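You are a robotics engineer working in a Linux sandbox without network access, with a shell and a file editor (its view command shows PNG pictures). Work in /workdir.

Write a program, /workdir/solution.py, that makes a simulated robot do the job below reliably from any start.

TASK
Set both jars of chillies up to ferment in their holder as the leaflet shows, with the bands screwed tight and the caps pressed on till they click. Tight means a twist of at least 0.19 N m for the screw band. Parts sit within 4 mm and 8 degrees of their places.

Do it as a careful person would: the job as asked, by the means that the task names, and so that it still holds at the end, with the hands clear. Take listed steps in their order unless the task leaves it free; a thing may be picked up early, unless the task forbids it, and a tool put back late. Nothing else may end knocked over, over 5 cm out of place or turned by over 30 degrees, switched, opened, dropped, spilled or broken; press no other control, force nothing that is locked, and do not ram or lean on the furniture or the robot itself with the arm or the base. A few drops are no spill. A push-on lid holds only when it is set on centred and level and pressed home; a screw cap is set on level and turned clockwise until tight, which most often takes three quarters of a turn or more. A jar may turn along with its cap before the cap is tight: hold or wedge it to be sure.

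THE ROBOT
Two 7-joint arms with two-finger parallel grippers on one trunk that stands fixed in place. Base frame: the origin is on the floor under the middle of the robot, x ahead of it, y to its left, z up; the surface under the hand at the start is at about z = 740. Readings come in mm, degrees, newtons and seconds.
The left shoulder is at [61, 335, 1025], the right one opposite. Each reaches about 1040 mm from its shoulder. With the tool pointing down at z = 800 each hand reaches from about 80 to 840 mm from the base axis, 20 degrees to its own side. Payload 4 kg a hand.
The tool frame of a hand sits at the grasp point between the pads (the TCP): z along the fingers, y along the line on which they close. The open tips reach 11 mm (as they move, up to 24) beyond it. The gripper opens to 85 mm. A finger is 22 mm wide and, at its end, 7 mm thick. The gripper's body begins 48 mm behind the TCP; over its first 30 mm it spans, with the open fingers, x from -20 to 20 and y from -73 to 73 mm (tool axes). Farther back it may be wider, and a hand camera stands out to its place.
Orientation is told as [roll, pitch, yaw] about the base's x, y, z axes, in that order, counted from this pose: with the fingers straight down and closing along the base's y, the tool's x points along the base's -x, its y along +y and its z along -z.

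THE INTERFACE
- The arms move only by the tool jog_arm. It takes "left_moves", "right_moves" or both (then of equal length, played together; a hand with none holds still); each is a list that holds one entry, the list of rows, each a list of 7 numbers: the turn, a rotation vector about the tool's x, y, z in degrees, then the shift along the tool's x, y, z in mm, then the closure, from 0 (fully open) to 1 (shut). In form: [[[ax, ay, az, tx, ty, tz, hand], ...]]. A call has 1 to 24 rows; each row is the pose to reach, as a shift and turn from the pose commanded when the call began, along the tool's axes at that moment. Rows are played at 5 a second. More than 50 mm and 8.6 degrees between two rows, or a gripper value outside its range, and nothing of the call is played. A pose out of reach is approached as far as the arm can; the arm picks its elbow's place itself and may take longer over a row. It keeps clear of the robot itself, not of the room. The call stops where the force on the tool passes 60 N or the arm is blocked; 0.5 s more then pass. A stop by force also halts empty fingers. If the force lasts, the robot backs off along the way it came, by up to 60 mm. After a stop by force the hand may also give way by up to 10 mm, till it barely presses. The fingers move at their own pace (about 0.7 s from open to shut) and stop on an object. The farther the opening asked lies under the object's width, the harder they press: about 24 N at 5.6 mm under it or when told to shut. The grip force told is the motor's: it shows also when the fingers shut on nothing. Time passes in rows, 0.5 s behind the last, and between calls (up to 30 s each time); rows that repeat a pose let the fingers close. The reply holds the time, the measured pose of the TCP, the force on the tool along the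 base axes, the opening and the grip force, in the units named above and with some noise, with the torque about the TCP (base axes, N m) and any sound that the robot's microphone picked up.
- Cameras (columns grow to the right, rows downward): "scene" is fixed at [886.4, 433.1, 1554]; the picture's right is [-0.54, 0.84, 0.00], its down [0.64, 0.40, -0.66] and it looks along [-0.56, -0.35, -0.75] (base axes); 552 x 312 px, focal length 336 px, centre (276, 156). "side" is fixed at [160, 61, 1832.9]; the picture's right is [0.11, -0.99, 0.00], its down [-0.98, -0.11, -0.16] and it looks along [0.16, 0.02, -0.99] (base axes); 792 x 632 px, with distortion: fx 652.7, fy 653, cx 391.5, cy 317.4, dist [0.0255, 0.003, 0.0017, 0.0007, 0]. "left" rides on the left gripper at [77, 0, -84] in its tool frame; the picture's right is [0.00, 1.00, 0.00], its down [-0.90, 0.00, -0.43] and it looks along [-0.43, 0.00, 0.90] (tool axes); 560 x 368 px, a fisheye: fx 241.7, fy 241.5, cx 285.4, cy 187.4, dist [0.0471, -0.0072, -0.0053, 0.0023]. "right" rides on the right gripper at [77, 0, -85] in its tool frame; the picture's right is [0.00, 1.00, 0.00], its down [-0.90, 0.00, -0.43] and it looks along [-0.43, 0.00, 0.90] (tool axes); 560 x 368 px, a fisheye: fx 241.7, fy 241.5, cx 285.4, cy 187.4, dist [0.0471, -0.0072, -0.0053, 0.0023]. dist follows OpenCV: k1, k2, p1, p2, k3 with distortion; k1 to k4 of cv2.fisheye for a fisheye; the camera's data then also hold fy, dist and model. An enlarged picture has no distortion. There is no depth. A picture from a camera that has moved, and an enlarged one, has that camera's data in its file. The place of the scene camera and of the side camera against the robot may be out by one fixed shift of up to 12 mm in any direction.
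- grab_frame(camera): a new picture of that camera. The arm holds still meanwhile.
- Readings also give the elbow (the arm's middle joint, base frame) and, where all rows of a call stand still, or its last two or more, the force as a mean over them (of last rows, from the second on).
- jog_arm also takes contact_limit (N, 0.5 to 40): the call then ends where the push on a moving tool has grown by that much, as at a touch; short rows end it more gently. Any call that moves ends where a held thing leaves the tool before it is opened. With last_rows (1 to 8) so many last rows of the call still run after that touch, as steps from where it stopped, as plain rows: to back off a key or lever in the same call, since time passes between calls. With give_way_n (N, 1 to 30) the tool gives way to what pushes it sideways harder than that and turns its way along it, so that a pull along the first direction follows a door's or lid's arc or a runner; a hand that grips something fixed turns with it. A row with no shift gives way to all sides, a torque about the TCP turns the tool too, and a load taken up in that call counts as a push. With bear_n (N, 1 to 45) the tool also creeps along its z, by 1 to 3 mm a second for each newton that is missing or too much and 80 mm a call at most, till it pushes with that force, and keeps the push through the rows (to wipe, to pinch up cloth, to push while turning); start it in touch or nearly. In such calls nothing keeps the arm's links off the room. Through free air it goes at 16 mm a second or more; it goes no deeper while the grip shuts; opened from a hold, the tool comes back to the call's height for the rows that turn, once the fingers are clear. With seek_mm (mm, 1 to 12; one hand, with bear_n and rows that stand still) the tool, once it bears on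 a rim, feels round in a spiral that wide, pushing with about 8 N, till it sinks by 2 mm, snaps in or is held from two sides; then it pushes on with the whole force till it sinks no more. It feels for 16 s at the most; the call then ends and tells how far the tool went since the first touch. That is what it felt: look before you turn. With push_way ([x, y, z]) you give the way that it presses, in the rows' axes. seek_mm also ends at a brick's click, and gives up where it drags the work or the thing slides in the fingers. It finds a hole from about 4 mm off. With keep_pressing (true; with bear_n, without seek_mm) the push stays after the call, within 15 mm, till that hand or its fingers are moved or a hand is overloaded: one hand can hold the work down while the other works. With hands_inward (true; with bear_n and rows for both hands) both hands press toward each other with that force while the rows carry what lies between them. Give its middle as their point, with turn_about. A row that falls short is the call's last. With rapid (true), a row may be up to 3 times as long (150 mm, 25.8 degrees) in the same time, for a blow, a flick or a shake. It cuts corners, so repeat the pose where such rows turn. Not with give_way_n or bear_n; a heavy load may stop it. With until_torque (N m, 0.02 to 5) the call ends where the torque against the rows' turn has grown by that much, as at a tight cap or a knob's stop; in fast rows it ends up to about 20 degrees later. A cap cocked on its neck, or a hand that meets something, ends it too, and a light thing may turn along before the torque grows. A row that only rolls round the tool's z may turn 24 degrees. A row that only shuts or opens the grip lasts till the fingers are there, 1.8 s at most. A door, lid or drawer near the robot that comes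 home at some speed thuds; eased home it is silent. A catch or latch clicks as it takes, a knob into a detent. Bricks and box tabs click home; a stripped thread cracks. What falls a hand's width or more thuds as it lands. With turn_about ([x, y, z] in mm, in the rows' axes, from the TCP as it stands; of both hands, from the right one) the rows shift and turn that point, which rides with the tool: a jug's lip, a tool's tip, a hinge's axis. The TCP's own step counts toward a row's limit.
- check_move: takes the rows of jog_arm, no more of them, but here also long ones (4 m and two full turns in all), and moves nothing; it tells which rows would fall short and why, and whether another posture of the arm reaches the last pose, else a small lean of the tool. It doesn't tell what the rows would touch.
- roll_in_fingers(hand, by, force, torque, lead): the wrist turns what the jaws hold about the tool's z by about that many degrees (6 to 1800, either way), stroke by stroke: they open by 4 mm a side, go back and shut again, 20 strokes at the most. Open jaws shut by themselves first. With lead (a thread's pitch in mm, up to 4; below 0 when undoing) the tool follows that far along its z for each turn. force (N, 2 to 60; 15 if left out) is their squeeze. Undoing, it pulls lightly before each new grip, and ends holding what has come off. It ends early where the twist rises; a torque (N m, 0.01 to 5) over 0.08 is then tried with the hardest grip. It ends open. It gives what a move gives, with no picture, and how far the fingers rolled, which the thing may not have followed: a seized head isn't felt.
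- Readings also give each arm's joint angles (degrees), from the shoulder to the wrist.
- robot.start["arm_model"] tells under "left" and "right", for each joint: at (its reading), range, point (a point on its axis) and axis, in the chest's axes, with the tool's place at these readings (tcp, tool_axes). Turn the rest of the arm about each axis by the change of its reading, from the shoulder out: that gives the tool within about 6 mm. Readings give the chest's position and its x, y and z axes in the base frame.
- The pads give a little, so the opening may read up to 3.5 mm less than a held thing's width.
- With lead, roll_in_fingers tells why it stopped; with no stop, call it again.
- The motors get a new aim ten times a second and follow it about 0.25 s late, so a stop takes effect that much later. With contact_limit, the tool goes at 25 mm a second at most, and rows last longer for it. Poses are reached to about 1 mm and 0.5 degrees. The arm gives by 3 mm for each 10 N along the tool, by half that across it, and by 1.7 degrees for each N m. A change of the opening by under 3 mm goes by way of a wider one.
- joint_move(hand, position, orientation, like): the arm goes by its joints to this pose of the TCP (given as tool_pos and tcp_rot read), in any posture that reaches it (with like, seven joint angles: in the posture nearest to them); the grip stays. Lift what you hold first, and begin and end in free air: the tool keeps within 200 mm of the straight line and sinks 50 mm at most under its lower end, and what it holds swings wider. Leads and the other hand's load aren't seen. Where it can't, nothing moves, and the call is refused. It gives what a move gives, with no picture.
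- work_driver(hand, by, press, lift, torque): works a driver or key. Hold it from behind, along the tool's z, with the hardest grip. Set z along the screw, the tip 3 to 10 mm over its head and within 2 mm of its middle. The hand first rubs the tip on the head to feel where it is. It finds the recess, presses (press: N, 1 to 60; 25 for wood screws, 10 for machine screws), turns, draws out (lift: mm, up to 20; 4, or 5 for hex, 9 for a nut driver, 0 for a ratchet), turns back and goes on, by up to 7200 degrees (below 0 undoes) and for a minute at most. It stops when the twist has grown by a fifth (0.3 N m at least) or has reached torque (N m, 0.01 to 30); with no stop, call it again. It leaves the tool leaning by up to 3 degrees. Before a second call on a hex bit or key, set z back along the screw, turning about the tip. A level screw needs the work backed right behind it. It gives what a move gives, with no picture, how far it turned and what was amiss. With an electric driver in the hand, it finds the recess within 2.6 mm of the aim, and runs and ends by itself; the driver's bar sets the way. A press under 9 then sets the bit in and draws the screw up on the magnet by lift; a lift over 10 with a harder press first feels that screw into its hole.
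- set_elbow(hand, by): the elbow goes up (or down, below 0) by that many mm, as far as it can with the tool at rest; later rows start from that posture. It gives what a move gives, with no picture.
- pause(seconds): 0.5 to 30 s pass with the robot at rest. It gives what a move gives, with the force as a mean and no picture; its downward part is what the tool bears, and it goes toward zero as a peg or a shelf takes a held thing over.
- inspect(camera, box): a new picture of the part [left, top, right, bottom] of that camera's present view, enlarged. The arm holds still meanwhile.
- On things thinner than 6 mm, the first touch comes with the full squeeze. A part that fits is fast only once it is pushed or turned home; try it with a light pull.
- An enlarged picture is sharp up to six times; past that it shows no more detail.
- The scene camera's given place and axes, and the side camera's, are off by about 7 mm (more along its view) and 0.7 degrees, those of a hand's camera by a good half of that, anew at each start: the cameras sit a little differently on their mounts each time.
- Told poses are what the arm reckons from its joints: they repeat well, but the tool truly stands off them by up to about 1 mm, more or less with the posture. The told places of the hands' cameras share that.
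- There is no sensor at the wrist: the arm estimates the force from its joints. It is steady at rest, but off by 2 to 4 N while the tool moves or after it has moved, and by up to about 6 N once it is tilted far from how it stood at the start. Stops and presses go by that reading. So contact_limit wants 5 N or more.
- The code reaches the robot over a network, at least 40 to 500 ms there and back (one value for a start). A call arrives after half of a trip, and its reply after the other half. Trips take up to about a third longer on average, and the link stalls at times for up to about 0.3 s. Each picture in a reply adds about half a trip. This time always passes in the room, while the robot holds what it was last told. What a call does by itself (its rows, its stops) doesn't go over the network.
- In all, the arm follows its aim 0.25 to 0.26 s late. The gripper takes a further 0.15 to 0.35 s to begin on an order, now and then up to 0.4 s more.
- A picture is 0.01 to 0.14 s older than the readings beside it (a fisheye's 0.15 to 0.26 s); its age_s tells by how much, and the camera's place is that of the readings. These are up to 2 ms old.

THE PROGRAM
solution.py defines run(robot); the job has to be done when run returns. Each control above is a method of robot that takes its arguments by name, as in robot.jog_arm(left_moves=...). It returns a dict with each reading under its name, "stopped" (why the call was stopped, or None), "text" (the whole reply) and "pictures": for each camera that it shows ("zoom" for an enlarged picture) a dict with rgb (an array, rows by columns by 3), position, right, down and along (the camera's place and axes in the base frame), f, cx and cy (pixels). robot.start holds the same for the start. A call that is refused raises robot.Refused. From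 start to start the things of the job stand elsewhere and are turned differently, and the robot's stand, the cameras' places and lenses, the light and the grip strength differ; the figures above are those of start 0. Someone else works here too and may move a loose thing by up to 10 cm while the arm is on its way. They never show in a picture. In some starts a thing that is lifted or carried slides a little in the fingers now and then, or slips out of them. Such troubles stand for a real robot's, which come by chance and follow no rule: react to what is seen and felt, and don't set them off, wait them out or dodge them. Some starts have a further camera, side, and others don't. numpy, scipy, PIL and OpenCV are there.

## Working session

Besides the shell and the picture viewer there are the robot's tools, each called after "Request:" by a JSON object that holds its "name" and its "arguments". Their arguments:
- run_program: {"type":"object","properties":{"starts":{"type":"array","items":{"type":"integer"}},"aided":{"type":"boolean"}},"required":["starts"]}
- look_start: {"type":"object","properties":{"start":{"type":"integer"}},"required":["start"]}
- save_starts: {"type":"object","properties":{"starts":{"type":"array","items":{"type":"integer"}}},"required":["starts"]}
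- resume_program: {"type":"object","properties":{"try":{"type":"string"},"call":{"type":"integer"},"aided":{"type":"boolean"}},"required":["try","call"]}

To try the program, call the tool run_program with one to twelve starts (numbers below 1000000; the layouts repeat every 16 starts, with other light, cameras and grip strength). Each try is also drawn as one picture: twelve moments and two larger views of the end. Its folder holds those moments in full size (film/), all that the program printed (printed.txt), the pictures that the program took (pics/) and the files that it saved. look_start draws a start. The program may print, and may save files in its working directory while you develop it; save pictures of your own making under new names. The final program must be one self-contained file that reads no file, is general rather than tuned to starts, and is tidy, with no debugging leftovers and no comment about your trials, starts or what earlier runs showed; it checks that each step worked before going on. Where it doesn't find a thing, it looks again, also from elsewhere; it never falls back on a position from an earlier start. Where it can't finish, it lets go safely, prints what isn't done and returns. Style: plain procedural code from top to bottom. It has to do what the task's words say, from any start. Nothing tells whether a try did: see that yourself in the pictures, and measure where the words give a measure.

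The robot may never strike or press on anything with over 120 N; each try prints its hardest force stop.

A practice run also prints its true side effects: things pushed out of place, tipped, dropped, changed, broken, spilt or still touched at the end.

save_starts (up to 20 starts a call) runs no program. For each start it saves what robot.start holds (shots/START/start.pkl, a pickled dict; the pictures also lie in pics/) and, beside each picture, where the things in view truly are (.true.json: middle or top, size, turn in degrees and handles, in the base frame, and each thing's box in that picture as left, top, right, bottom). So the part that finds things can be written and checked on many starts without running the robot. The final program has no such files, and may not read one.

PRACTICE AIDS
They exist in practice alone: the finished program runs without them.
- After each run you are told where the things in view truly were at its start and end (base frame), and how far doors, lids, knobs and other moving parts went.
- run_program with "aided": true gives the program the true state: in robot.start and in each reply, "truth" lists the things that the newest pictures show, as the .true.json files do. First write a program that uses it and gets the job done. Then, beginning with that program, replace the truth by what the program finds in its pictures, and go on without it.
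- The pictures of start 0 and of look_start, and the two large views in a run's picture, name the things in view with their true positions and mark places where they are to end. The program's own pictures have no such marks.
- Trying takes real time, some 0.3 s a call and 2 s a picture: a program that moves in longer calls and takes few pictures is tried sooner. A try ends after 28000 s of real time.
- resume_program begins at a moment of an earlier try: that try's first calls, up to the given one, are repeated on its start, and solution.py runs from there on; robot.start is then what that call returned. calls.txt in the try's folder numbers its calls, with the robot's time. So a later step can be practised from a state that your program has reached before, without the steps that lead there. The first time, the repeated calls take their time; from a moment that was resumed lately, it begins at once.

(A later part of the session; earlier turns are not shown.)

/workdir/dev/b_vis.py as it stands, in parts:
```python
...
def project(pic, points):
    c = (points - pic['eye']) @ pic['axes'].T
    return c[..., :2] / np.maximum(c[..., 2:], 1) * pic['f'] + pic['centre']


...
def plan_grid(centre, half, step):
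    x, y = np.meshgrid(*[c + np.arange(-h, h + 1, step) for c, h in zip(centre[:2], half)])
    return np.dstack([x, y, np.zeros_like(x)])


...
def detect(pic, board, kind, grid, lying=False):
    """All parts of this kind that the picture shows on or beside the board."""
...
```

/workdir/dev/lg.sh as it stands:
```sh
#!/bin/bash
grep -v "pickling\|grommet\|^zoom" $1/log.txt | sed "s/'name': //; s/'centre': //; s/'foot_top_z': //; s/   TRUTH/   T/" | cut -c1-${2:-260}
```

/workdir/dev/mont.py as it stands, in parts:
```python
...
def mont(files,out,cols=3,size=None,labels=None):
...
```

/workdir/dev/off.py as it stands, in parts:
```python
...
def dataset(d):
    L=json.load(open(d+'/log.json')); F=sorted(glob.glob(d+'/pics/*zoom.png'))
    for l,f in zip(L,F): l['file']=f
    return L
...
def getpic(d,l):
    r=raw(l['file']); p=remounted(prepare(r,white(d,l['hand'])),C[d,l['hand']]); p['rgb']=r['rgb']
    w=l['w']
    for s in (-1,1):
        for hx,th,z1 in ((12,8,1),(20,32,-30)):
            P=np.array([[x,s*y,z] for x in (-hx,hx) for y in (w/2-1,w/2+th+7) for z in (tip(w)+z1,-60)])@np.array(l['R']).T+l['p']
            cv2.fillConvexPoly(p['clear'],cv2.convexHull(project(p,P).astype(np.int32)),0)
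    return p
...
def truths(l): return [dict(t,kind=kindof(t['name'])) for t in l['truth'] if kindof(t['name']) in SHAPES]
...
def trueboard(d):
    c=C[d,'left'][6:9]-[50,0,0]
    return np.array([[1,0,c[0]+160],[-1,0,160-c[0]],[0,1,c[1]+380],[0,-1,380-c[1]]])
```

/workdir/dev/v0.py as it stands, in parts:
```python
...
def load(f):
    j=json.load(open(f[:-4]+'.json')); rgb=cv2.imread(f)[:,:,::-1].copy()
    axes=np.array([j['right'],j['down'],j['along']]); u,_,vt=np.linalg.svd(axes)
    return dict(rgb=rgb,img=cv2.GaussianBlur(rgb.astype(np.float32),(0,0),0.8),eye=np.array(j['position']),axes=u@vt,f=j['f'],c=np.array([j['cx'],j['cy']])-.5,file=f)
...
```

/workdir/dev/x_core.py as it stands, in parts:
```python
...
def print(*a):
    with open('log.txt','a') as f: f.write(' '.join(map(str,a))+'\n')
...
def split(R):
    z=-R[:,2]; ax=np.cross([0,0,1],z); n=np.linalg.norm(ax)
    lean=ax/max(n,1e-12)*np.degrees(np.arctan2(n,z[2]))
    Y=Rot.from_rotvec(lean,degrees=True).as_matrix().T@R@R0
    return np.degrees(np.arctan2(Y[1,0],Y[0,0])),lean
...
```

View /workdir/start0/pics/000_scene.png

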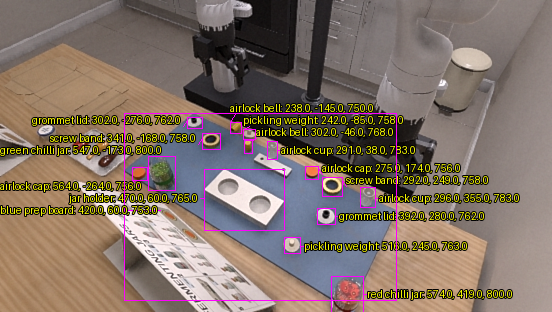

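View /tmp/m2.png

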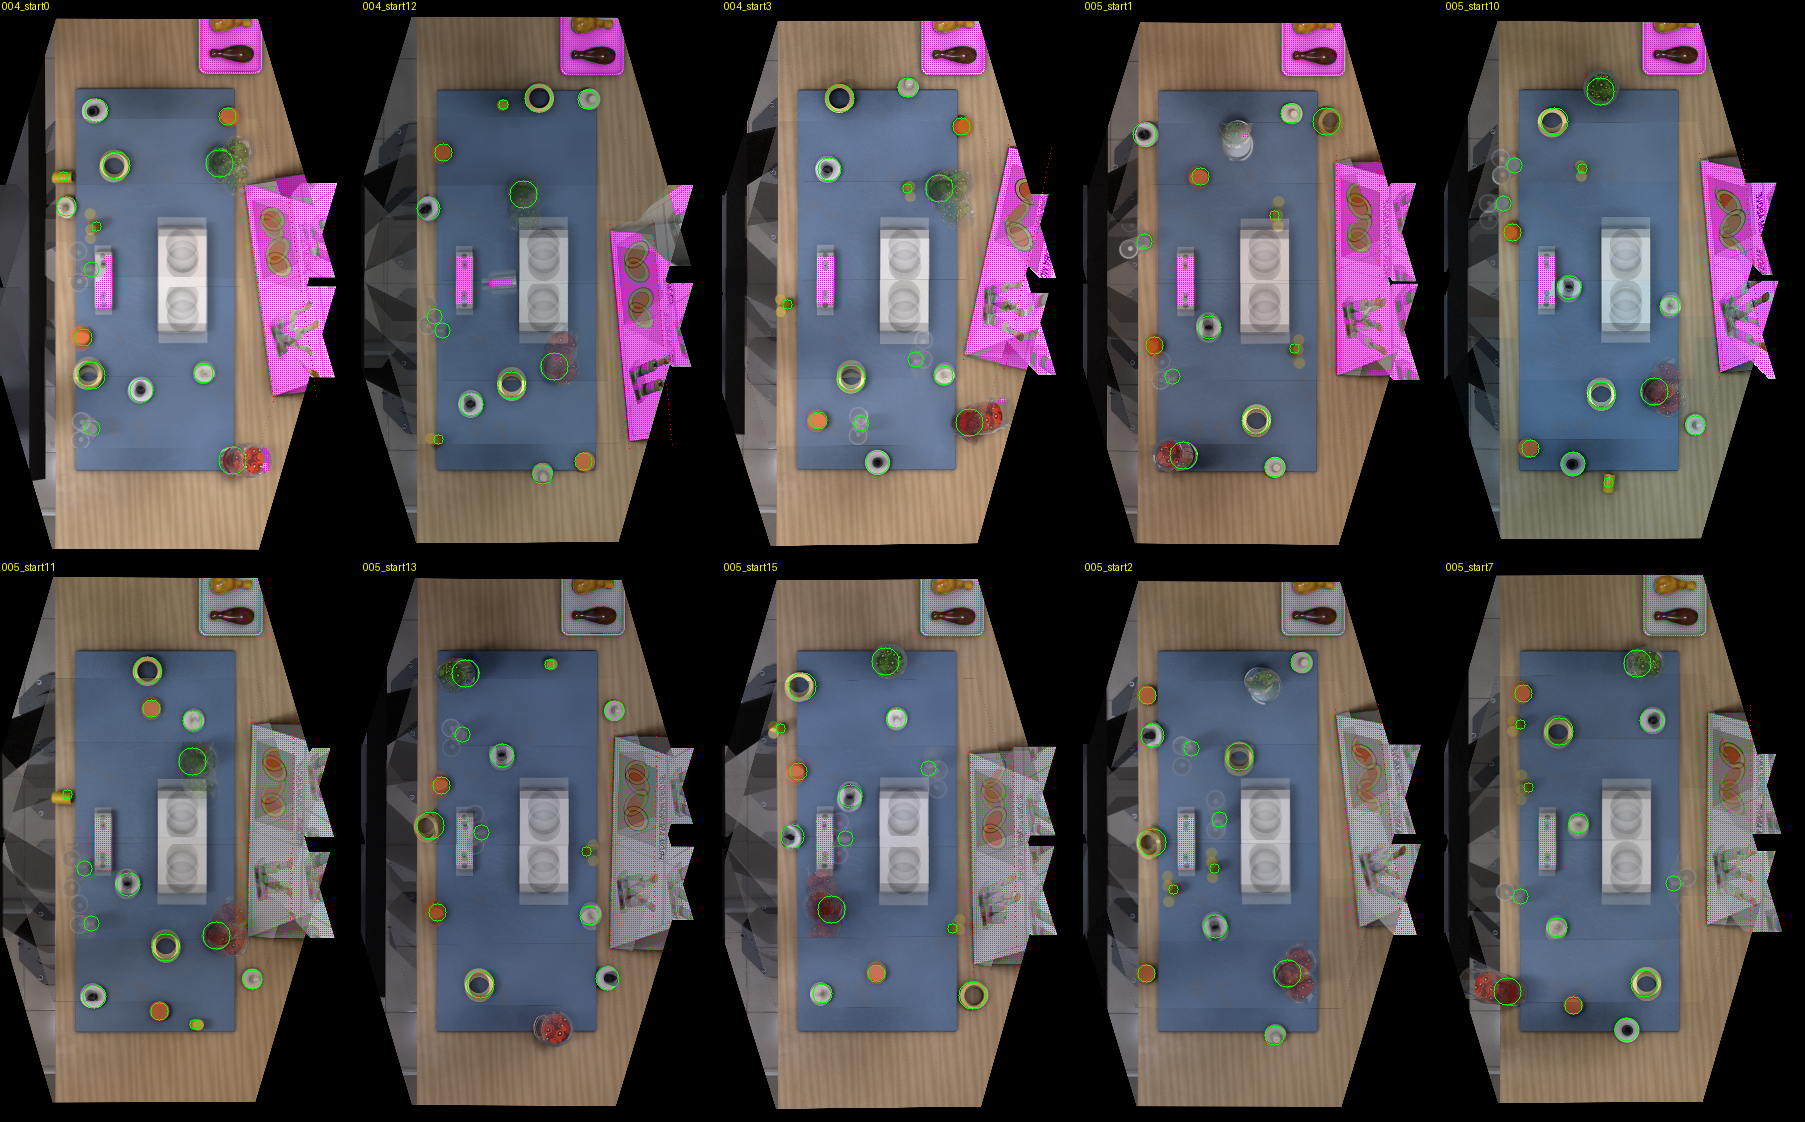

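```bash
cd /workdir; cat dev/v0.py | head -120; cat runs/005_start1/calls.txt | head -60
```

```text
import numpy as np, cv2, json, glob
from scipy.spatial.transform import Rotation
from scipy.optimize import least_squares
UP=np.array([0,0,1.])
def turn(v): return Rotation.from_rotvec(v,degrees=True).as_matrix()
def unit(v): return v/np.maximum(np.linalg.norm(v,axis=-1,keepdims=True),1e-12)
def load(f):
    j=json.load(open(f[:-4]+'.json')); rgb=cv2.imread(f)[:,:,::-1].copy()
    axes=np.array([j['right'],j['down'],j['along']]); u,_,vt=np.linalg.svd(axes)
    return dict(rgb=rgb,img=cv2.GaussianBlur(rgb.astype(np.float32),(0,0),0.8),eye=np.array(j['position']),axes=u@vt,f=j['f'],c=np.array([j['cx'],j['cy']])-.5,file=f)
def corrected(pic,m):
    return {**pic,'eye':pic['eye']+m[:3]@pic['axes'],'axes':turn(m[3:6])@pic['axes']}
def project(pic,P):
    c=(P-pic['eye'])@pic['axes'].T
    return c[...,:2]/np.maximum(c[...,2:],1)*pic['f']+pic['c']
def sample(img,uv):
    uv=uv.astype(np.float32)
    return cv2.remap(img,uv[...,0],uv[...,1],cv2.INTER_LINEAR,borderMode=cv2.BORDER_REPLICATE)
def find_edges(pic,P,T,reach):
    uv=project(pic,P); t=unit(project(pic,P+.1*T)-uv); n=t[:,::-1]*[1,-1]
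    step=.5 if reach<6 else 1.
    s=np.arange(-reach-1,reach+1.01,step)
    line=uv[:,None]+s[:,None]*n[:,None]
    prof=sum(sample(pic['img'],line+a*t[:,None]) for a in (-1.5,0,1.5))/3
    g=np.linalg.norm(prof[:,2:]-prof[:,:-2],axis=2)/(2*step); s=s[1:-1]
    peak=np.zeros_like(g); peak[:,1:-1]=g[:,1:-1]*(g[:,1:-1]>=g[:,2:])*(g[:,1:-1]>=g[:,:-2])
    k=np.clip(np.argmax(np.sqrt(peak)*np.exp(-.7*(s/reach)**2),axis=1),1,len(s)-2); i=np.arange(len(k))
    a,b,c=g[i,k-1],g[i,k],g[i,k+1]
    off=s[k]+step*np.clip(.5*(a-c)/np.minimum(a-2*b+c,-1e-6),-1,1)
    H,W=pic['img'].shape[:2]
    w=np.clip((peak[i,k]-1)/4,0,1)*(uv.min(1)>3)*(uv[:,0]<W-4)*(uv[:,1]<H-4)
    return uv+off[:,None]*n,n,w
def dataset(d):
    L=json.load(open(d+'/log.json')); F=sorted(glob.glob(d+'/pics/*zoom.png'))
    for l,f in zip(L,F): l['file']=f
    return L
def circle(r,z,n):
    a=(np.arange(n)+.5)*2*np.pi/n
    return np.c_[r*np.cos(a),r*np.sin(a),np.full(n,z)],np.c_[-np.sin(a),np.cos(a),np.zeros(n)]
def holder_outline(d=(45,105,55,30)):
    P=[];T=[]
    for s in (-1,1):
        p,t=circle(d[3],0,48); P.append(p+[0,s*d[2],0]); T.append(t)
        a=np.linspace(-.95,.95,36); P.append(np.c_[a*0+s*d[0],a*d[1],a*0]); T.append(np.tile([0,1.,0],(36,1)))
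        a=np.linspace(-.9,.9,18); P.append(np.c_[a*d[0],a*0+s*d[1],a*0]); T.append(np.tile([1.,0,0],(18,1)))
    return np.vstack(P),np.vstack(T)
def calibrate(pics,pose,dims=np.array([45,105,55,30.]),free=False):
    x=np.r_[np.zeros(6),pose,dims]
    def pts(x):
        Q,T=holder_outline(x[10:14]); R=turn([0,0,x[9]]); return Q@R.T+x[6:9],T@R.T
    for reach in (20,12,6,3,2):
        P,T=pts(x); E=[find_edges(corrected(p,x),P,T,reach) for p in pics]
        def res(x):
            P,_=pts(x)
            r=np.concatenate([w*((project(corrected(p,x),P)-e)*n).sum(1) for p,(e,n,w) in zip(pics,E)]); c=max(1,reach/3)
            return np.concatenate([np.sign(r)*c*np.sqrt(np.log1p((r/c)**2)),x[:3]*2,x[3:6]*20,(x[10:]-dims)*300,[(x[8]-780)*30,x[9]*100]])
        r=least_squares(res,x); x=r.x
    return x,[np.median(np.abs(a)).round(2) for a in r.fun[:-12].reshape(len(pics),-1)]

def frame(axis):
    ax=np.cross(UP,axis); n=np.linalg.norm(ax)
    return turn(ax/max(n,1e-12)*np.degrees(np.arctan2(n,axis[2]))) if n>1e-9 or axis[2]>0 else turn([180,0,0])
def outline(shape,eye,n=48):
    """eye in local frame -> points, tangents, group"""
    P=[];T=[];G=[]
    for g,(r,z) in enumerate(shape['rings']):
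        p,t=circle(r,z,max(16,int(n*r/20))); P.append(p);T.append(t);G+= [g]*len(p)
    d=np.hypot(*eye[:2]); b=np.arctan2(eye[1],eye[0])
    for g,(r,z0,z1) in enumerate(shape['walls']):
        if d>r*1.05:
            z=np.linspace(z0,z1,max(2,int((z1-z0)*n/125))+2)[1:-1]
            for s in (-1,1):
                a=b+s*np.arccos(r/d); P.append(np.c_[z*0+r*np.cos(a),z*0+r*np.sin(a),z]); T.append(np.tile(UP,(len(z),1))); G+=[100+g]*len(z)
    P=np.vstack(P);T=np.vstack(T);G=np.array(G)
    ray=P[:,None]+unit(eye-P)[:,None]*np.r_[np.arange(.8,6,.5),np.arange(6,70,1.5)][:,None]
    rr=np.hypot(ray[...,0],ray[...,1]); zz=ray[...,2]; hid=np.zeros(len(P),bool)
    for r0,r1,z0,z1 in shape['solids']:
        hid|=((rr>r0+.1*(r0>0))&(rr<r1-.1)&(zz>z0+.1)&(zz<z1-.1)).any(1)
    return P[~hid],T[~hid],G[~hid]
def draw(pic,shape,pos,axis,im=None,col=(0,255,0)):
    R=frame(axis); Q,T,G=outline(shape,(pic['eye']-pos)@R); uv=project(pic,Q@R.T+pos)
    im=pic['rgb'].copy() if im is None else im
    for u in uv: cv2.circle(im,tuple((u*16).round().astype(int)),14,col,-1,cv2.LINE_AA,4)
    return im
def fit(pics,shape,pos,axis,reaches=(16,10,6,3,2),upright=0.):
    pos=np.array(pos,float); axis=np.array(axis,float)
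    for reach in reaches:
        R=frame(axis); D=[]
        for p in pics:
            Q,T,G=outline(shape,(p['eye']-pos)@R); D.append((p,Q,*find_edges(p,Q@R.T+pos,T@R.T,reach)))
        def res(x):
            M=R@turn([x[3],x[4],0]); c=max(.7,reach/4)
            r=np.concatenate([w*((project(p,Q@M.T+pos+x[:3])-e)*n).sum(1) for p,Q,e,n,w in D])
            return np.r_[np.sign(r)*c*np.sqrt(np.log1p((r/c)**2)),x*.05,M[:2,2]*upright]
        x=least_squares(res,np.zeros(5),max_nfev=15).x
        pos=pos+x[:3]; axis=(R@turn([x[3],x[4],0]))[:,2]
    return pos,axis
SHAPES={
'cup':dict(rings=[(15.9,66),(14,66),(4.05,61),(16,17)],walls=[(16,17,66)],solids=[(14,16,17,66)],h=66),
'bell':dict(rings=[(9.6,36),(10.9,1)],walls=[(10.9,2,33)],solids=[(0,10.9,1,33),(0,9.6,0,36)],h=36),
'band':dict(rings=[(27.85,16),(19.8,16),(28.3,0)],walls=[],solids=[(19.8,27.9,0,16)],h=16),
'lid':dict(rings=[(24.4,9),(24.4,6),(10,24),(10,9)],walls=[(10,9,24)],solids=[(0,24.4,6,9),(0,10,9,24)],h=24),
'weight':dict(rings=[(20.5,9),(20.5,1.4),(6,26),(7,9)],walls=[(7,9,25)],solids=[(0,20.5,1.4,9),(0,7,9,25)],h=26),
'cap':dict(rings=[(18.95,12),(19.5,0)],walls=[],solids=[(0,19,0,12)],h=12),
'jar':dict(rings=[(29.2,46),(29.2,30),(24.5,100),(21.5,100)],walls=[(29.1,6,72)],solids=[(0,29.1,4,70)],h=100),
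}
def topic(p):
    axes=np.array([p['right'],p['down'],p['along']]); u,_,vt=np.linalg.svd(axes); rgb=np.ascontiguousarray(p['rgb'])
    return dict(rgb=rgb,img=cv2.GaussianBlur(rgb.astype(np.float32),(0,0),0.8),eye=np.array(p['position']),axes=u@vt,f=p['f'],c=np.array([p['cx'],p['cy']])-.5)
1 4.6 s jog_arm
2 5.8 s jog_arm
3 10.4 s jog_arm
4 13.6 s jog_arm
5 13.7 s inspect
6 14.9 s jog_arm
7 14.9 s inspect
8 16.1 s jog_arm
9 16.2 s inspect
10 19.0 s jog_arm
11 19.0 s inspect
12 21.9 s jog_arm
13 21.9 s inspect
14 23.3 s jog_arm
15 23.4 s inspect
16 26.8 s jog_arm
17 26.8 s inspect
18 30.2 s jog_arm
19 30.3 s inspect
20 31.9 s jog_arm
21 32.0 s inspect
22 36.6 s jog_arm
23 37.6 s jog_arm
24 37.7 s inspect
25 39.3 s jog_arm
26 39.4 s inspect
27 41.5 s jog_arm
28 41.6 s inspect
29 47.0 s jog_arm
30 47.9 s jog_arm
31 48.0 s inspect
32 49.8 s jog_arm
33 49.9 s inspect
34 51.9 s jog_arm
35 51.9 s inspect
36 53.3 s jog_arm
37 53.4 s inspect
38 54.8 s jog_arm
39 57.5 s jog_arm
40 61.0 s jog_arm
41 61.0 s inspect
42 63.0 s jog_arm
43 63.1 s inspect
44 65.9 s jog_arm
45 65.9 s inspect
46 68.9 s jog_arm
47 69.0 s inspect
48 70.2 s jog_arm
49 70.2 s inspect
50 73.7 s jog_arm
51 73.7 s inspect
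52 77.1 s jog_arm
53 77.2 s inspect
54 79.0 s jog_arm
55 79.0 s inspect
56 83.7 s jog_arm
57 84.8 s jog_arm
58 84.9 s inspect
59 86.6 s jog_arm
60 86.7 s inspect
```

```bash
cd /workdir; cat > /tmp/j.py <<'E'
exec(open('dev/off.py').read())
ims=[];lab=[]
for d in sorted({k[0] for k in C}):
    for l in dataset(d):
        if l['tag']!='survey': continue
        p=getpic(d,l)
        for t in truths(l):
            if 'jar' in t['kind']:
                u=project(p,np.array(t['centre'],float)).round().astype(int)
                if u.min()<45 or u.max()>515: continue
                F=detect(p,trueboard(d),t['kind'],plan_grid(np.array(t['centre']),(80,80),2))
                s=max([f['score'] for f in F] or [0])
                im=np.pad(p['rgb'],((60,60),(60,60),(0,0)))[u[1]:u[1]+120,u[0]:u[0]+120]
                ims.append(np.ascontiguousarray(im)); lab.append('%s %.2f'%(d.split('start')[1],s))
mont(ims,'/tmp/m.png',8,220,lab)
E
python3 /tmp/j.py
```

```text
(no output)
```

View /tmp/m.png

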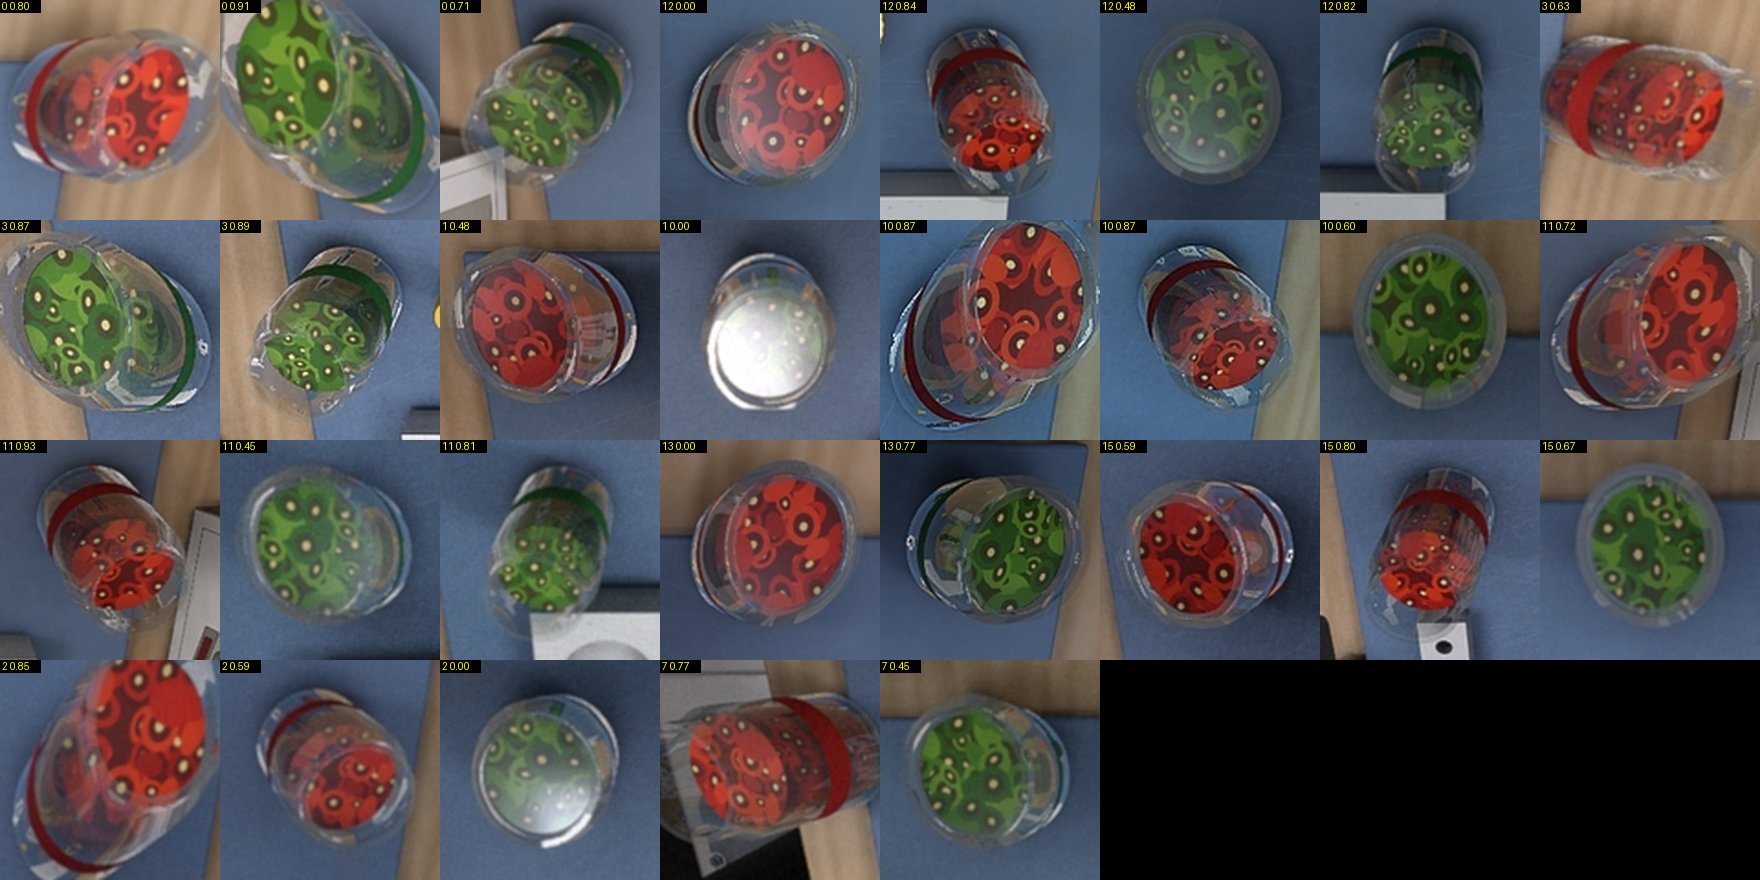

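```bash
cd /workdir; cat > /tmp/r.py <<'E'
import json,glob,pickle,numpy as np
SH=np.array([[61,335.],[61,-335.]])
for s in range(16):
    T={}
    for f in glob.glob(f'shots/{s}/pics/*.true.json'):
        j=json.load(open(f)); j=j['things'] if isinstance(j,dict) else j
        for t in j: T[(t['name'],tuple(t.get('centre',t.get('top'))))]=t
    st=pickle.load(open(f'shots/{s}/start.pkl','rb'))
    h=[np.array(k[1][:2]) for k in T if k[0]=='jar holder'][0]
    P=[h+[0,55],h-[0,55]]
    d=lambda p:np.linalg.norm(SH-p[:2],axis=1).round().astype(int)
    out=[]
    for n in ['jar','weight','lid','band','cup','bell','cap']:
        ps=[np.array(k[1]) for k in sorted(T,key=lambda k:(-k[1][1] if n!='jar' else k[0][0]!='r')) if k[0].endswith(n)]
        out.append(n+' '+'/'.join(str(np.maximum(d(p),d(q)).min())+'LR'[np.maximum(d(p),d(q)).argmin()] for p,q in zip(ps,P)))
    print(s,h,st['chest position'] if 'chest position' in st else '',d(P[0]),d(P[1]),' '.join(out))
E
python3 /tmp/r.py; dev/lg.sh runs/008_start30 200 | sed -n 14,75p
```

```text
0 [470.  60.] [0.1, -0.0, 1024.7] [464 608] [526 532] jar 520L/532R weight 464L/526L lid 464L/532R band 464L/532R cup 464L/526L bell 464L/526L cap 464L/532R
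1 [520.  10.] [-0.1, -0.1, 1024.7] [533 609] [596 543] jar 533L/543R weight 533L/543R lid 533L/543R band 533L/588R cup 533L/543R bell 553L/543R cap 533L/543R
2 [520.  60.] [-0.1, 0.1, 1024.7] [509 643] [565 571] jar 509L/571R weight 509L/571R lid 509L/565L band 509L/571R cup 509L/565L bell 509L/565L cap 509L/571R
3 [520. 160.] [0.1, -0.1, 1024.9] [474 716] [513 636] jar 606L/636R weight 542L/636R lid 474L/513L band 474L/634L cup 474L/513L bell 474L/590L cap 474L/636R
4 [470.  60.] [0.0, 0.0, 1024.8] [464 608] [526 532] jar 464L/532R weight 464L/532R lid 464L/578R band 464L/532R cup 464L/532R bell 464L/600L cap 464L/526L
5 [570. 160.] [0.1, -0.1, 1024.8] [523 749] [559 673] jar 581L/673R weight 626L/673R lid 523L/579L band 523L/559L cup 523L/559L bell 523L/632L cap 523L/638L
6 [470.  60.] [0.1, 0.0, 1024.9] [464 608] [526 532] jar 467L/526L weight 464L/526L lid 464L/526L band 464L/532R cup 500L/532R bell 570L/532R cap 464L/526L
7 [520. -40.] [0.0, 0.1, 1024.8] [560 577] [629 518] jar 560L/518R weight 560L/518R lid 560L/518R band 560L/518R cup 560L/629L bell 560L/518R cap 560L/518R
8 [470.  10.] [0.1, -0.2, 1024.8] [490 572] [558 501] jar 490L/501R weight 490L/502R lid 490L/501R band 507L/501R cup 490L/501R bell 490L/563L cap 490L/501R
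9 [520.  60.] [0.1, 0.1, 1024.8] [509 643] [565 571] jar 509L/571R weight 515L/571R lid 509L/565L band 509L/571R cup 509L/571R bell 509L/565L cap 509L/565L
10 [520.  10.] [0.0, -0.0, 1024.8] [533 609] [596 543] jar 533L/543R weight 603L/613L lid 533L/543R band 533L/543R cup 533L/543R bell 533L/543R cap 533L/543R
11 [570.  60.] [-0.1, -0.2, 1024.7] [555 679] [607 612] jar 586L/612R weight 653L/612R lid 555L/607L band 555L/612R cup 555L/607L bell 555L/607L cap 555L/612R
12 [570.  10.] [0.0, 0.0, 1024.7] [576 647] [635 586] jar 576L/586R weight 576L/601R lid 576L/586R band 576L/586R cup 576L/586R bell 576L/586R cap 593L/586R
13 [520. 160.] [-0.0, 0.1, 1024.7] [474 716] [513 636] jar 511L/595L weight 555L/646R lid 597L/513L band 474L/513L cup 474L/513L bell 568L/636R cap 474L/513L
14 [570. 110.] [0.0, 0.0, 1024.8] [537 713] [581 641] jar 537L/581L weight 537L/641R lid 625L/641R band 537L/641R cup 556L/581L bell 661L/627L cap 537L/641R
15 [570. 110.] [-0.0, -0.1, 1025.0] [537 713] [581 641] jar 537L/641R weight 537L/641R lid 537L/581L band 654L/619L cup 537L/641R bell 611L/581L cap 537L/581L
go [394. 282. 925.] left [393.3 281.8 924.4] yaw -90.0 [-0.   0.1] q7 -99.2 F [0.8, -0.5, -0.8] T [-0.07, 0.26, -0.06] w 80.4 0.0 t 36.7 
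  FIT  jar [392.65 278.65 739.21] [-0.09 -0.22] moved [ -1.35  -3.35 -10.79] in tool [ -3.15  -0.33 185.19] [-0.22 -0.19]
go [393.7 281.7 877.3] left [393.9 280.9 877.2] yaw -90.0 [-0.   0.1] q7 -99.7 F [-0.6, -0.4, -0.9] T [-0.13, -0.13, -0.08] w 80.4 0.0 t 37.8 
go [393.7 281.7 814.3] left [392.7 280.9 813.4] yaw -90.0 [-0.   0.2] q7 -101.9 F [0.6, 1.2, -3.0] T [-0.18, -0.13, -0.03] w 80.4 0.0 t 38.8 
go [393.4 281.5 814. ] left [392.7 281.1 814.1] yaw -90.0 [-0.   0.1] q7 -101.9 F [0.4, 1.8, -2.6] T [-0.28, -0.15, -0.03] w 57.1 40.7 t 40.7 
go [393.4 281.5 844. ] left [393.1 281.7 844.3] yaw -90.0 [-0.   0.1] q7 -101.0 F [0.8, 0.9, -4.4] T [-0.23, 0.01, -0.07] w 57.1 40.2 t 41.7 
go [ 393.3  281.5 1030. ] left [ 392.6  282.  1030. ] yaw -90.1 [0.  0.2] q7 -98.4 F [2.8, -0.4, -3.9] T [0.05, 0.5, 0.08] w 57.1 41.0 t 43.2 
  FIT held  jar [391.9  281.62 965.32] [0.25 0.34] moved [-1.59 -0.98 -0.58] in tool [-0.38 -0.48 64.69] [0.34 0.05]
go [ 569.   162.6 1030. ] left [ 568.6  163.2 1030.6] yaw -90.0 [-0.   0.1] q7 -110.5 F [-0.6, 1.4, -4.4] T [-0.31, -0.15, -0.02] w 57.1 40.7 t 45.7 
go [569.  162.6 849.1] left [569.7 162.4 849.1] yaw -90.0 [-0.   0.2] q7 -111.9 F [1.2, 0.4, -4.9] T [-0.29, 0.14, -0.01] w 57.1 40.7 t 48.0 
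go [569.2 162.5 814.1] left [569.9 163.1 826.1] yaw -90.0 [-0.   0.1] q7 -111.8 F [-0.5, 1.0, -3.7] T [-0.18, -0.1, 0.07] w 57.1 40.6 t 50.8 ["stopped in row 11 (left hand): the force on the tool chan
go [569.9 163.1 826.1] left [569.  162.4 826. ] yaw -90.0 [-0.   0.1] q7 -111.9 F [-0.6, 1.0, -1.8] T [-0.36, -0.08, 0.0] w 78.7 0.1 t 52.6 
go [569.9 163.1 896.1] left [568.9 162.7 896.1] yaw -90.0 [-0.1 -0. ] q7 -111.0 F [2.1, 2.1, -1.7] T [-0.47, 0.26, 0.05] w 78.7 0.1 t 53.9 
  FIT  jar [568.13 162.77 760.96] [0.16 0.22] moved [-0.82 -0.39 -1.01] in tool [  0.31  -0.77 135.14] [0.12 0.16]
go [ 569.6  163.  1000. ] left [568.5 162.4 999. ] yaw -90.0 [-0.1 -0. ] q7 -110.0 F [0.2, -0.7, -1.4] T [-0.04, -0.06, 0.06] w 78.7 0.0 t 56.0 
go [ 476.  306. 1000.] left [476.5 305.  999.6] yaw -90.1 [-0.1 -0.1] q7 -94.6 F [-0.2, 0.7, -0.7] T [-0.3, 0.08, -0.03] w 85.1 0.0 t 58.1 
go [476. 306. 851.] left [475.8 305.3 850.3] yaw -90.0 [ 0.2 -0.1] q7 -97.0 F [2.0, -0.1, -1.1] T [-0.03, 0.32, -0.15] w 36.4 0.0 t 59.6 
  FIT  weight [474.79 305.36 749.71] [0.01 0.14] moved [-1.21 -0.64 -0.29] in tool [ -0.29  -1.18 100.58] [0.34 0.11]
go [474.8 305.4 807.6] left [474.9 305.9 807.6] yaw -90.0 [-0.1 -0. ] q7 -96.8 F [0.0, 0.0, -1.5] T [-0.07, -0.05, -0.1] w 36.4 0.1 t 61.2 
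go [474.8 305.4 790.6] left [474.4 305.9 790.5] yaw -90.0 [-0.1 -0. ] q7 -96.9 F [-0.1, 0.0, -0.6] T [0.06, -0.05, 0.07] w 36.4 0.0 t 62.0 
go [474.7 305.5 790.6] left [474.3 305.9 790.9] yaw -90.0 [-0.1 -0. ] q7 -96.9 F [0.0, -0.1, -0.8] T [0.04, -0.09, 0.05] w 14.0 40.9 t 63.9 
go [474.7 305.5 820.6] left [474.2 305.7 820.6] yaw -90.0 [-0.1 -0. ] q7 -96.3 F [0.8, 0.0, -2.3] T [-0.01, 0.06, -0.02] w 14.0 41.5 t 64.9 
go [ 474.5  305.6 1030. ] left [ 474.3  305.2 1030.5] yaw -90.1 [ 0. -0.] q7 -94.1 F [0.8, -0.5, -0.2] T [-0.19, 0.08, 0.14] w 14.0 40.6 t 66.5 
  FIT held  weight [473.45 304.52 989.21] [-0.17  0.17] moved [-1.35 -0.21 -0.11] in tool [-0.68 -0.85 41.29] [ 0.17 -0.17]
go [ 569.8  163.8 1030. ] left [ 569.5  164.2 1031.1] yaw -90.0 [-0.1 -0. ] q7 -110.2 F [-0.3, 0.6, -1.4] T [-0.17, -0.08, -0.07] w 14.0 41.1 t 68.8 
go [569.8 163.8 907.3] left [570.4 164.  906.2] yaw -90.0 [-0.1 -0. ] q7 -111.2 F [0.0, -0.1, -1.8] T [-0.07, 0.07, -0.01] w 14.0 40.7 t 70.7 
  FIT held  weight [569.44 163.17 865.03] [0.1  0.22] moved [-0.11 -0.08  0.12] in tool [-0.76 -0.96 41.17] [0.12 0.1 ]
go [570.  163.9 881.9] left [570.7 163.9 881.7] yaw -90.0 [-0.1 -0. ] q7 -111.3 F [2.1, -1.5, -0.1] T [0.09, 0.32, 0.05] w 14.0 41.2 t 73.2 
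   T {'red chilli jar', [570.0, 164.0, 812.0], 'yaw': 159.0, 'tilt': 0, [762.0, 862.0]}
bottom of weight at [ 0.9  -0.02 78.45]
go [570.2 163.9 881.9] left [570.6 163.9 881.7] yaw -90.0 [-0.1 -0. ] q7 -111.3 F [2.1, -2.0, 0.1] T [0.16, 0.32, 0.08] w 19.6 0.0 t 75.1 
go [570.2 163.9 951.9] left [570.4 163.5 952.5] yaw -90.0 [-0.1 -0.1] q7 -110.5 F [-0.6, -0.2, -2.0] T [-0.21, -0.14, 0.06] w 19.6 0.0 t 76.4 
  FIT placed  weight [569.69 162.9  831.1 ] [0.28 3.81] moved [ 0.73 -0.27 -0.87] in tool [ -0.39  -0.93 121.4 ] [3.71 0.38]
   T {'red chilli jar', [570.0, 164.0, 812.0], 'yaw': 159.0, 'tilt': 0, [762.0, 862.0]}
go [ 570.3  163.8 1000. ] left [ 570.4  163.6 1000. ] yaw -90.0 [ 0. -0.] q7 -110.1 F [-0.1, 0.3, -1.7] T [-0.29, -0.01, 0.03] w 19.6 0.1 t 77.7 
go [ 671.  470. 1000.] left [ 670.  470. 1000.] yaw -89.7 [-0.2  0.1] q7 -78.0 F [-0.2, -0.5, -0.3] T [-0.2, 0.08, 0.01] w 85.1 0.2 t 79.8 
go [671. 470. 849.] left [670.7 470.9 849.1] yaw -90.2 [ 0.2 -0.1] q7 -78.5 F [2.6, -0.8, 0.2] T [-0.18, 0.41, -0.1] w 42.0 0.1 t 81.7 
  FIT  lid [670.42 468.36 748.97] [0.   0.12] moved [-0.58 -1.64 -1.03] in tool [ -2.89  -0.44 100.12] [0.32 0.1 ]
go [670.4 468.4 804.8] left [669.7 468.4 805. ] yaw -90.2 [ 0.2 -0. ] q7 -78.7 F [2.7, 1.9, -2.6] T [-0.4, 0.42, 0.04] w 42.0 0.0 t 82.7 
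go [670.4 468.4 784.8] left [670.6 468.5 785.2] yaw -90.2 [ 0.2 -0.1] q7 -79.6 F [2.2, 1.5, -0.1] T [-0.31, 0.3, 0.0] w 42.0 0.0 t 83.6 
go [670.5 468.4 784.9] left [670.6 468.5 785.3] yaw -89.8 [ 0.2 -0.1] q7 -79.9 F [1.9, 1.2, -0.2] T [-0.28, 0.32, 0.01] w 19.6 40.3 t 85.6 
go [670.5 468.4 814.9] left [670.3 468.2 815.3] yaw -89.8 [0.2 0. ] q7 -79.7 F [0.3, 0.0, -2.2] T [-0.23, 0.1, -0.04] w 19.6 41.0 t 86.5 
go [ 670.4  468.3 1030. ] left [ 669.9  468.1 1030.4] yaw -89.8 [0.1 0. ] q7 -78.1 F [0.1, 0.8, -1.5] T [-0.28, -0.07, 0.02] w 19.6 41.1 t 88.2 
  FIT held  lid [668.71 467.8  993.8 ] [0.56 0.3 ] moved [-0.95 -0.1  -0.26] in tool [-0.36 -1.19 36.6 ] [0.4  0.56]
go [ 570.1  163.5 1030. ] left [ 570.3  164.  1030. ] yaw -89.8 [ 0.1 -0.1] q7 -110.1 F [0.6, -1.0, -2.0] T [-0.01, 0.08, 0.09] w 19.6 40.6 t 90.5 
go [570.1 163.5 902.6] left [571.2 163.4 903.1] yaw -89.9 [-0.2 -0.2] q7 -110.9 F [-2.0, -0.2, 1.0] T [-0.03, -0.34, 0.02] w 19.6 41.0 t 91.7 
  FIT held  lid [570.29 163.42 866.7 ] [0.35 0.69] moved [0.15 0.51 0.2 ] in tool [ 0.14 -1.04 36.39] [0.49 0.55]
go [570.5 163.5 882.7] left [570.7 163.4 891.3] yaw -89.9 [-0.2 -0.1] q7 -111.0 F [-0.6, 0.8, 0.4] T [-0.21, -0.1, 0.13] w 19.6 40.6 t 93.8 ["stopped in row 7 (left hand): the force on the tool change
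   T {'red chilli jar', [570.0, 164.0, 812.0], 'yaw': 159.0, 'tilt': 0, [762.0, 862.0]}
bottom of lid at [ 0.62 -0.25 92.74]
go [570.7 163.4 891.3] left [570.7 163.4 891.3] yaw -89.9 [-0.2 -0.1] q7 -111.0 F [-0.7, 0.9, -0.3] T [-0.23, -0.16, 0.1] w 25.5 0.0 t 95.9 
go [570.7 163.4 961.3] left [570.8 163.4 962. ] yaw -89.9 [-0.2 -0.2] q7 -110.3 F [1.5, -0.4, -1.0] T [-0.17, 0.1, 0.0] w 25.5 0.0 t 97.2 
  FIT placed  lid [569.77 162.61 854.73] [0.15 0.12] moved [ 0.82 -0.55 -1.23] in tool [ -0.41  -1.41 107.27] [-0.08  0.35]
   T {'red chilli jar', [570.0, 164.0, 812.0], 'yaw': 159.0, 'tilt': 0, [762.0, 862.0]}
go [ 570.7  163.4 1000. ] left [570.6 163.4 999.6] yaw -89.9 [-0.2 -0.2] q7 -109.9 F [3.0, 0.4, -1.3] T [-0.21, 0.42, -0.11] w 25.5 0.1 t 98.2 
go [ 579.  438. 1000.] left [ 579.4  438.4 1000.4] yaw -90.0 [0.1 0.2] q7 -79.2 F [0.8, -1.5, -0.9] T [0.04, 0.06, 0.07] w 85.1 0.1 t 100.4 
go [579. 438. 841.] left [578.9 438.1 841.3] yaw -90.1 [0.2 0.3] q7 -80.0 F [1.0, -0.2, -1.7] T [-0.08, 0.15, 0.05] w 78.4 0.0 t 101.9 
  FIT  band [577.45 436.32 748.34] [ 0.01 -0.04] moved [-1.55 -1.68 -1.66] in tool [-2.11 -0.96 92.96] [ 0.16 -0.29]
go [577.5 436.3 792.1] left [577.6 436.8 792.8] yaw -90.0 [0.2 0.2] q7 -80.1 F [1.0, 1.6, -0.2] T [-0.42, 0.23, 0.03] w 78.4 0.0 t 103.1 
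go [577.5 436.3 770.1] left [577.8 436.4 769.7] yaw -90.0 [ 0.1 -0.1] q7 -79.9 F [0.3, -0.7, -1.7] T [-0.06, 0.07, 0.0] w 78.4 0.1 t 103.8 
go [577.6 436.3 770. ] left [577.8 436.6 770.2] yaw -90.0 [ 0.1 -0.2] q7 -79.8 F [0.1, -0.4, -0.6] T [-0.14, 0.07, 0.08] w 56.0 40.5 t 105.7 
go [577.6 436.3 800. ] left [577.6 436.4 800.8] yaw -90.0 [ 0.1 -0.2] q7 -79.6 F [0.4, 1.1, 0.3] T [-0.28, 0.08, 0.06] w 56.0 41.1 t 106.7 
```

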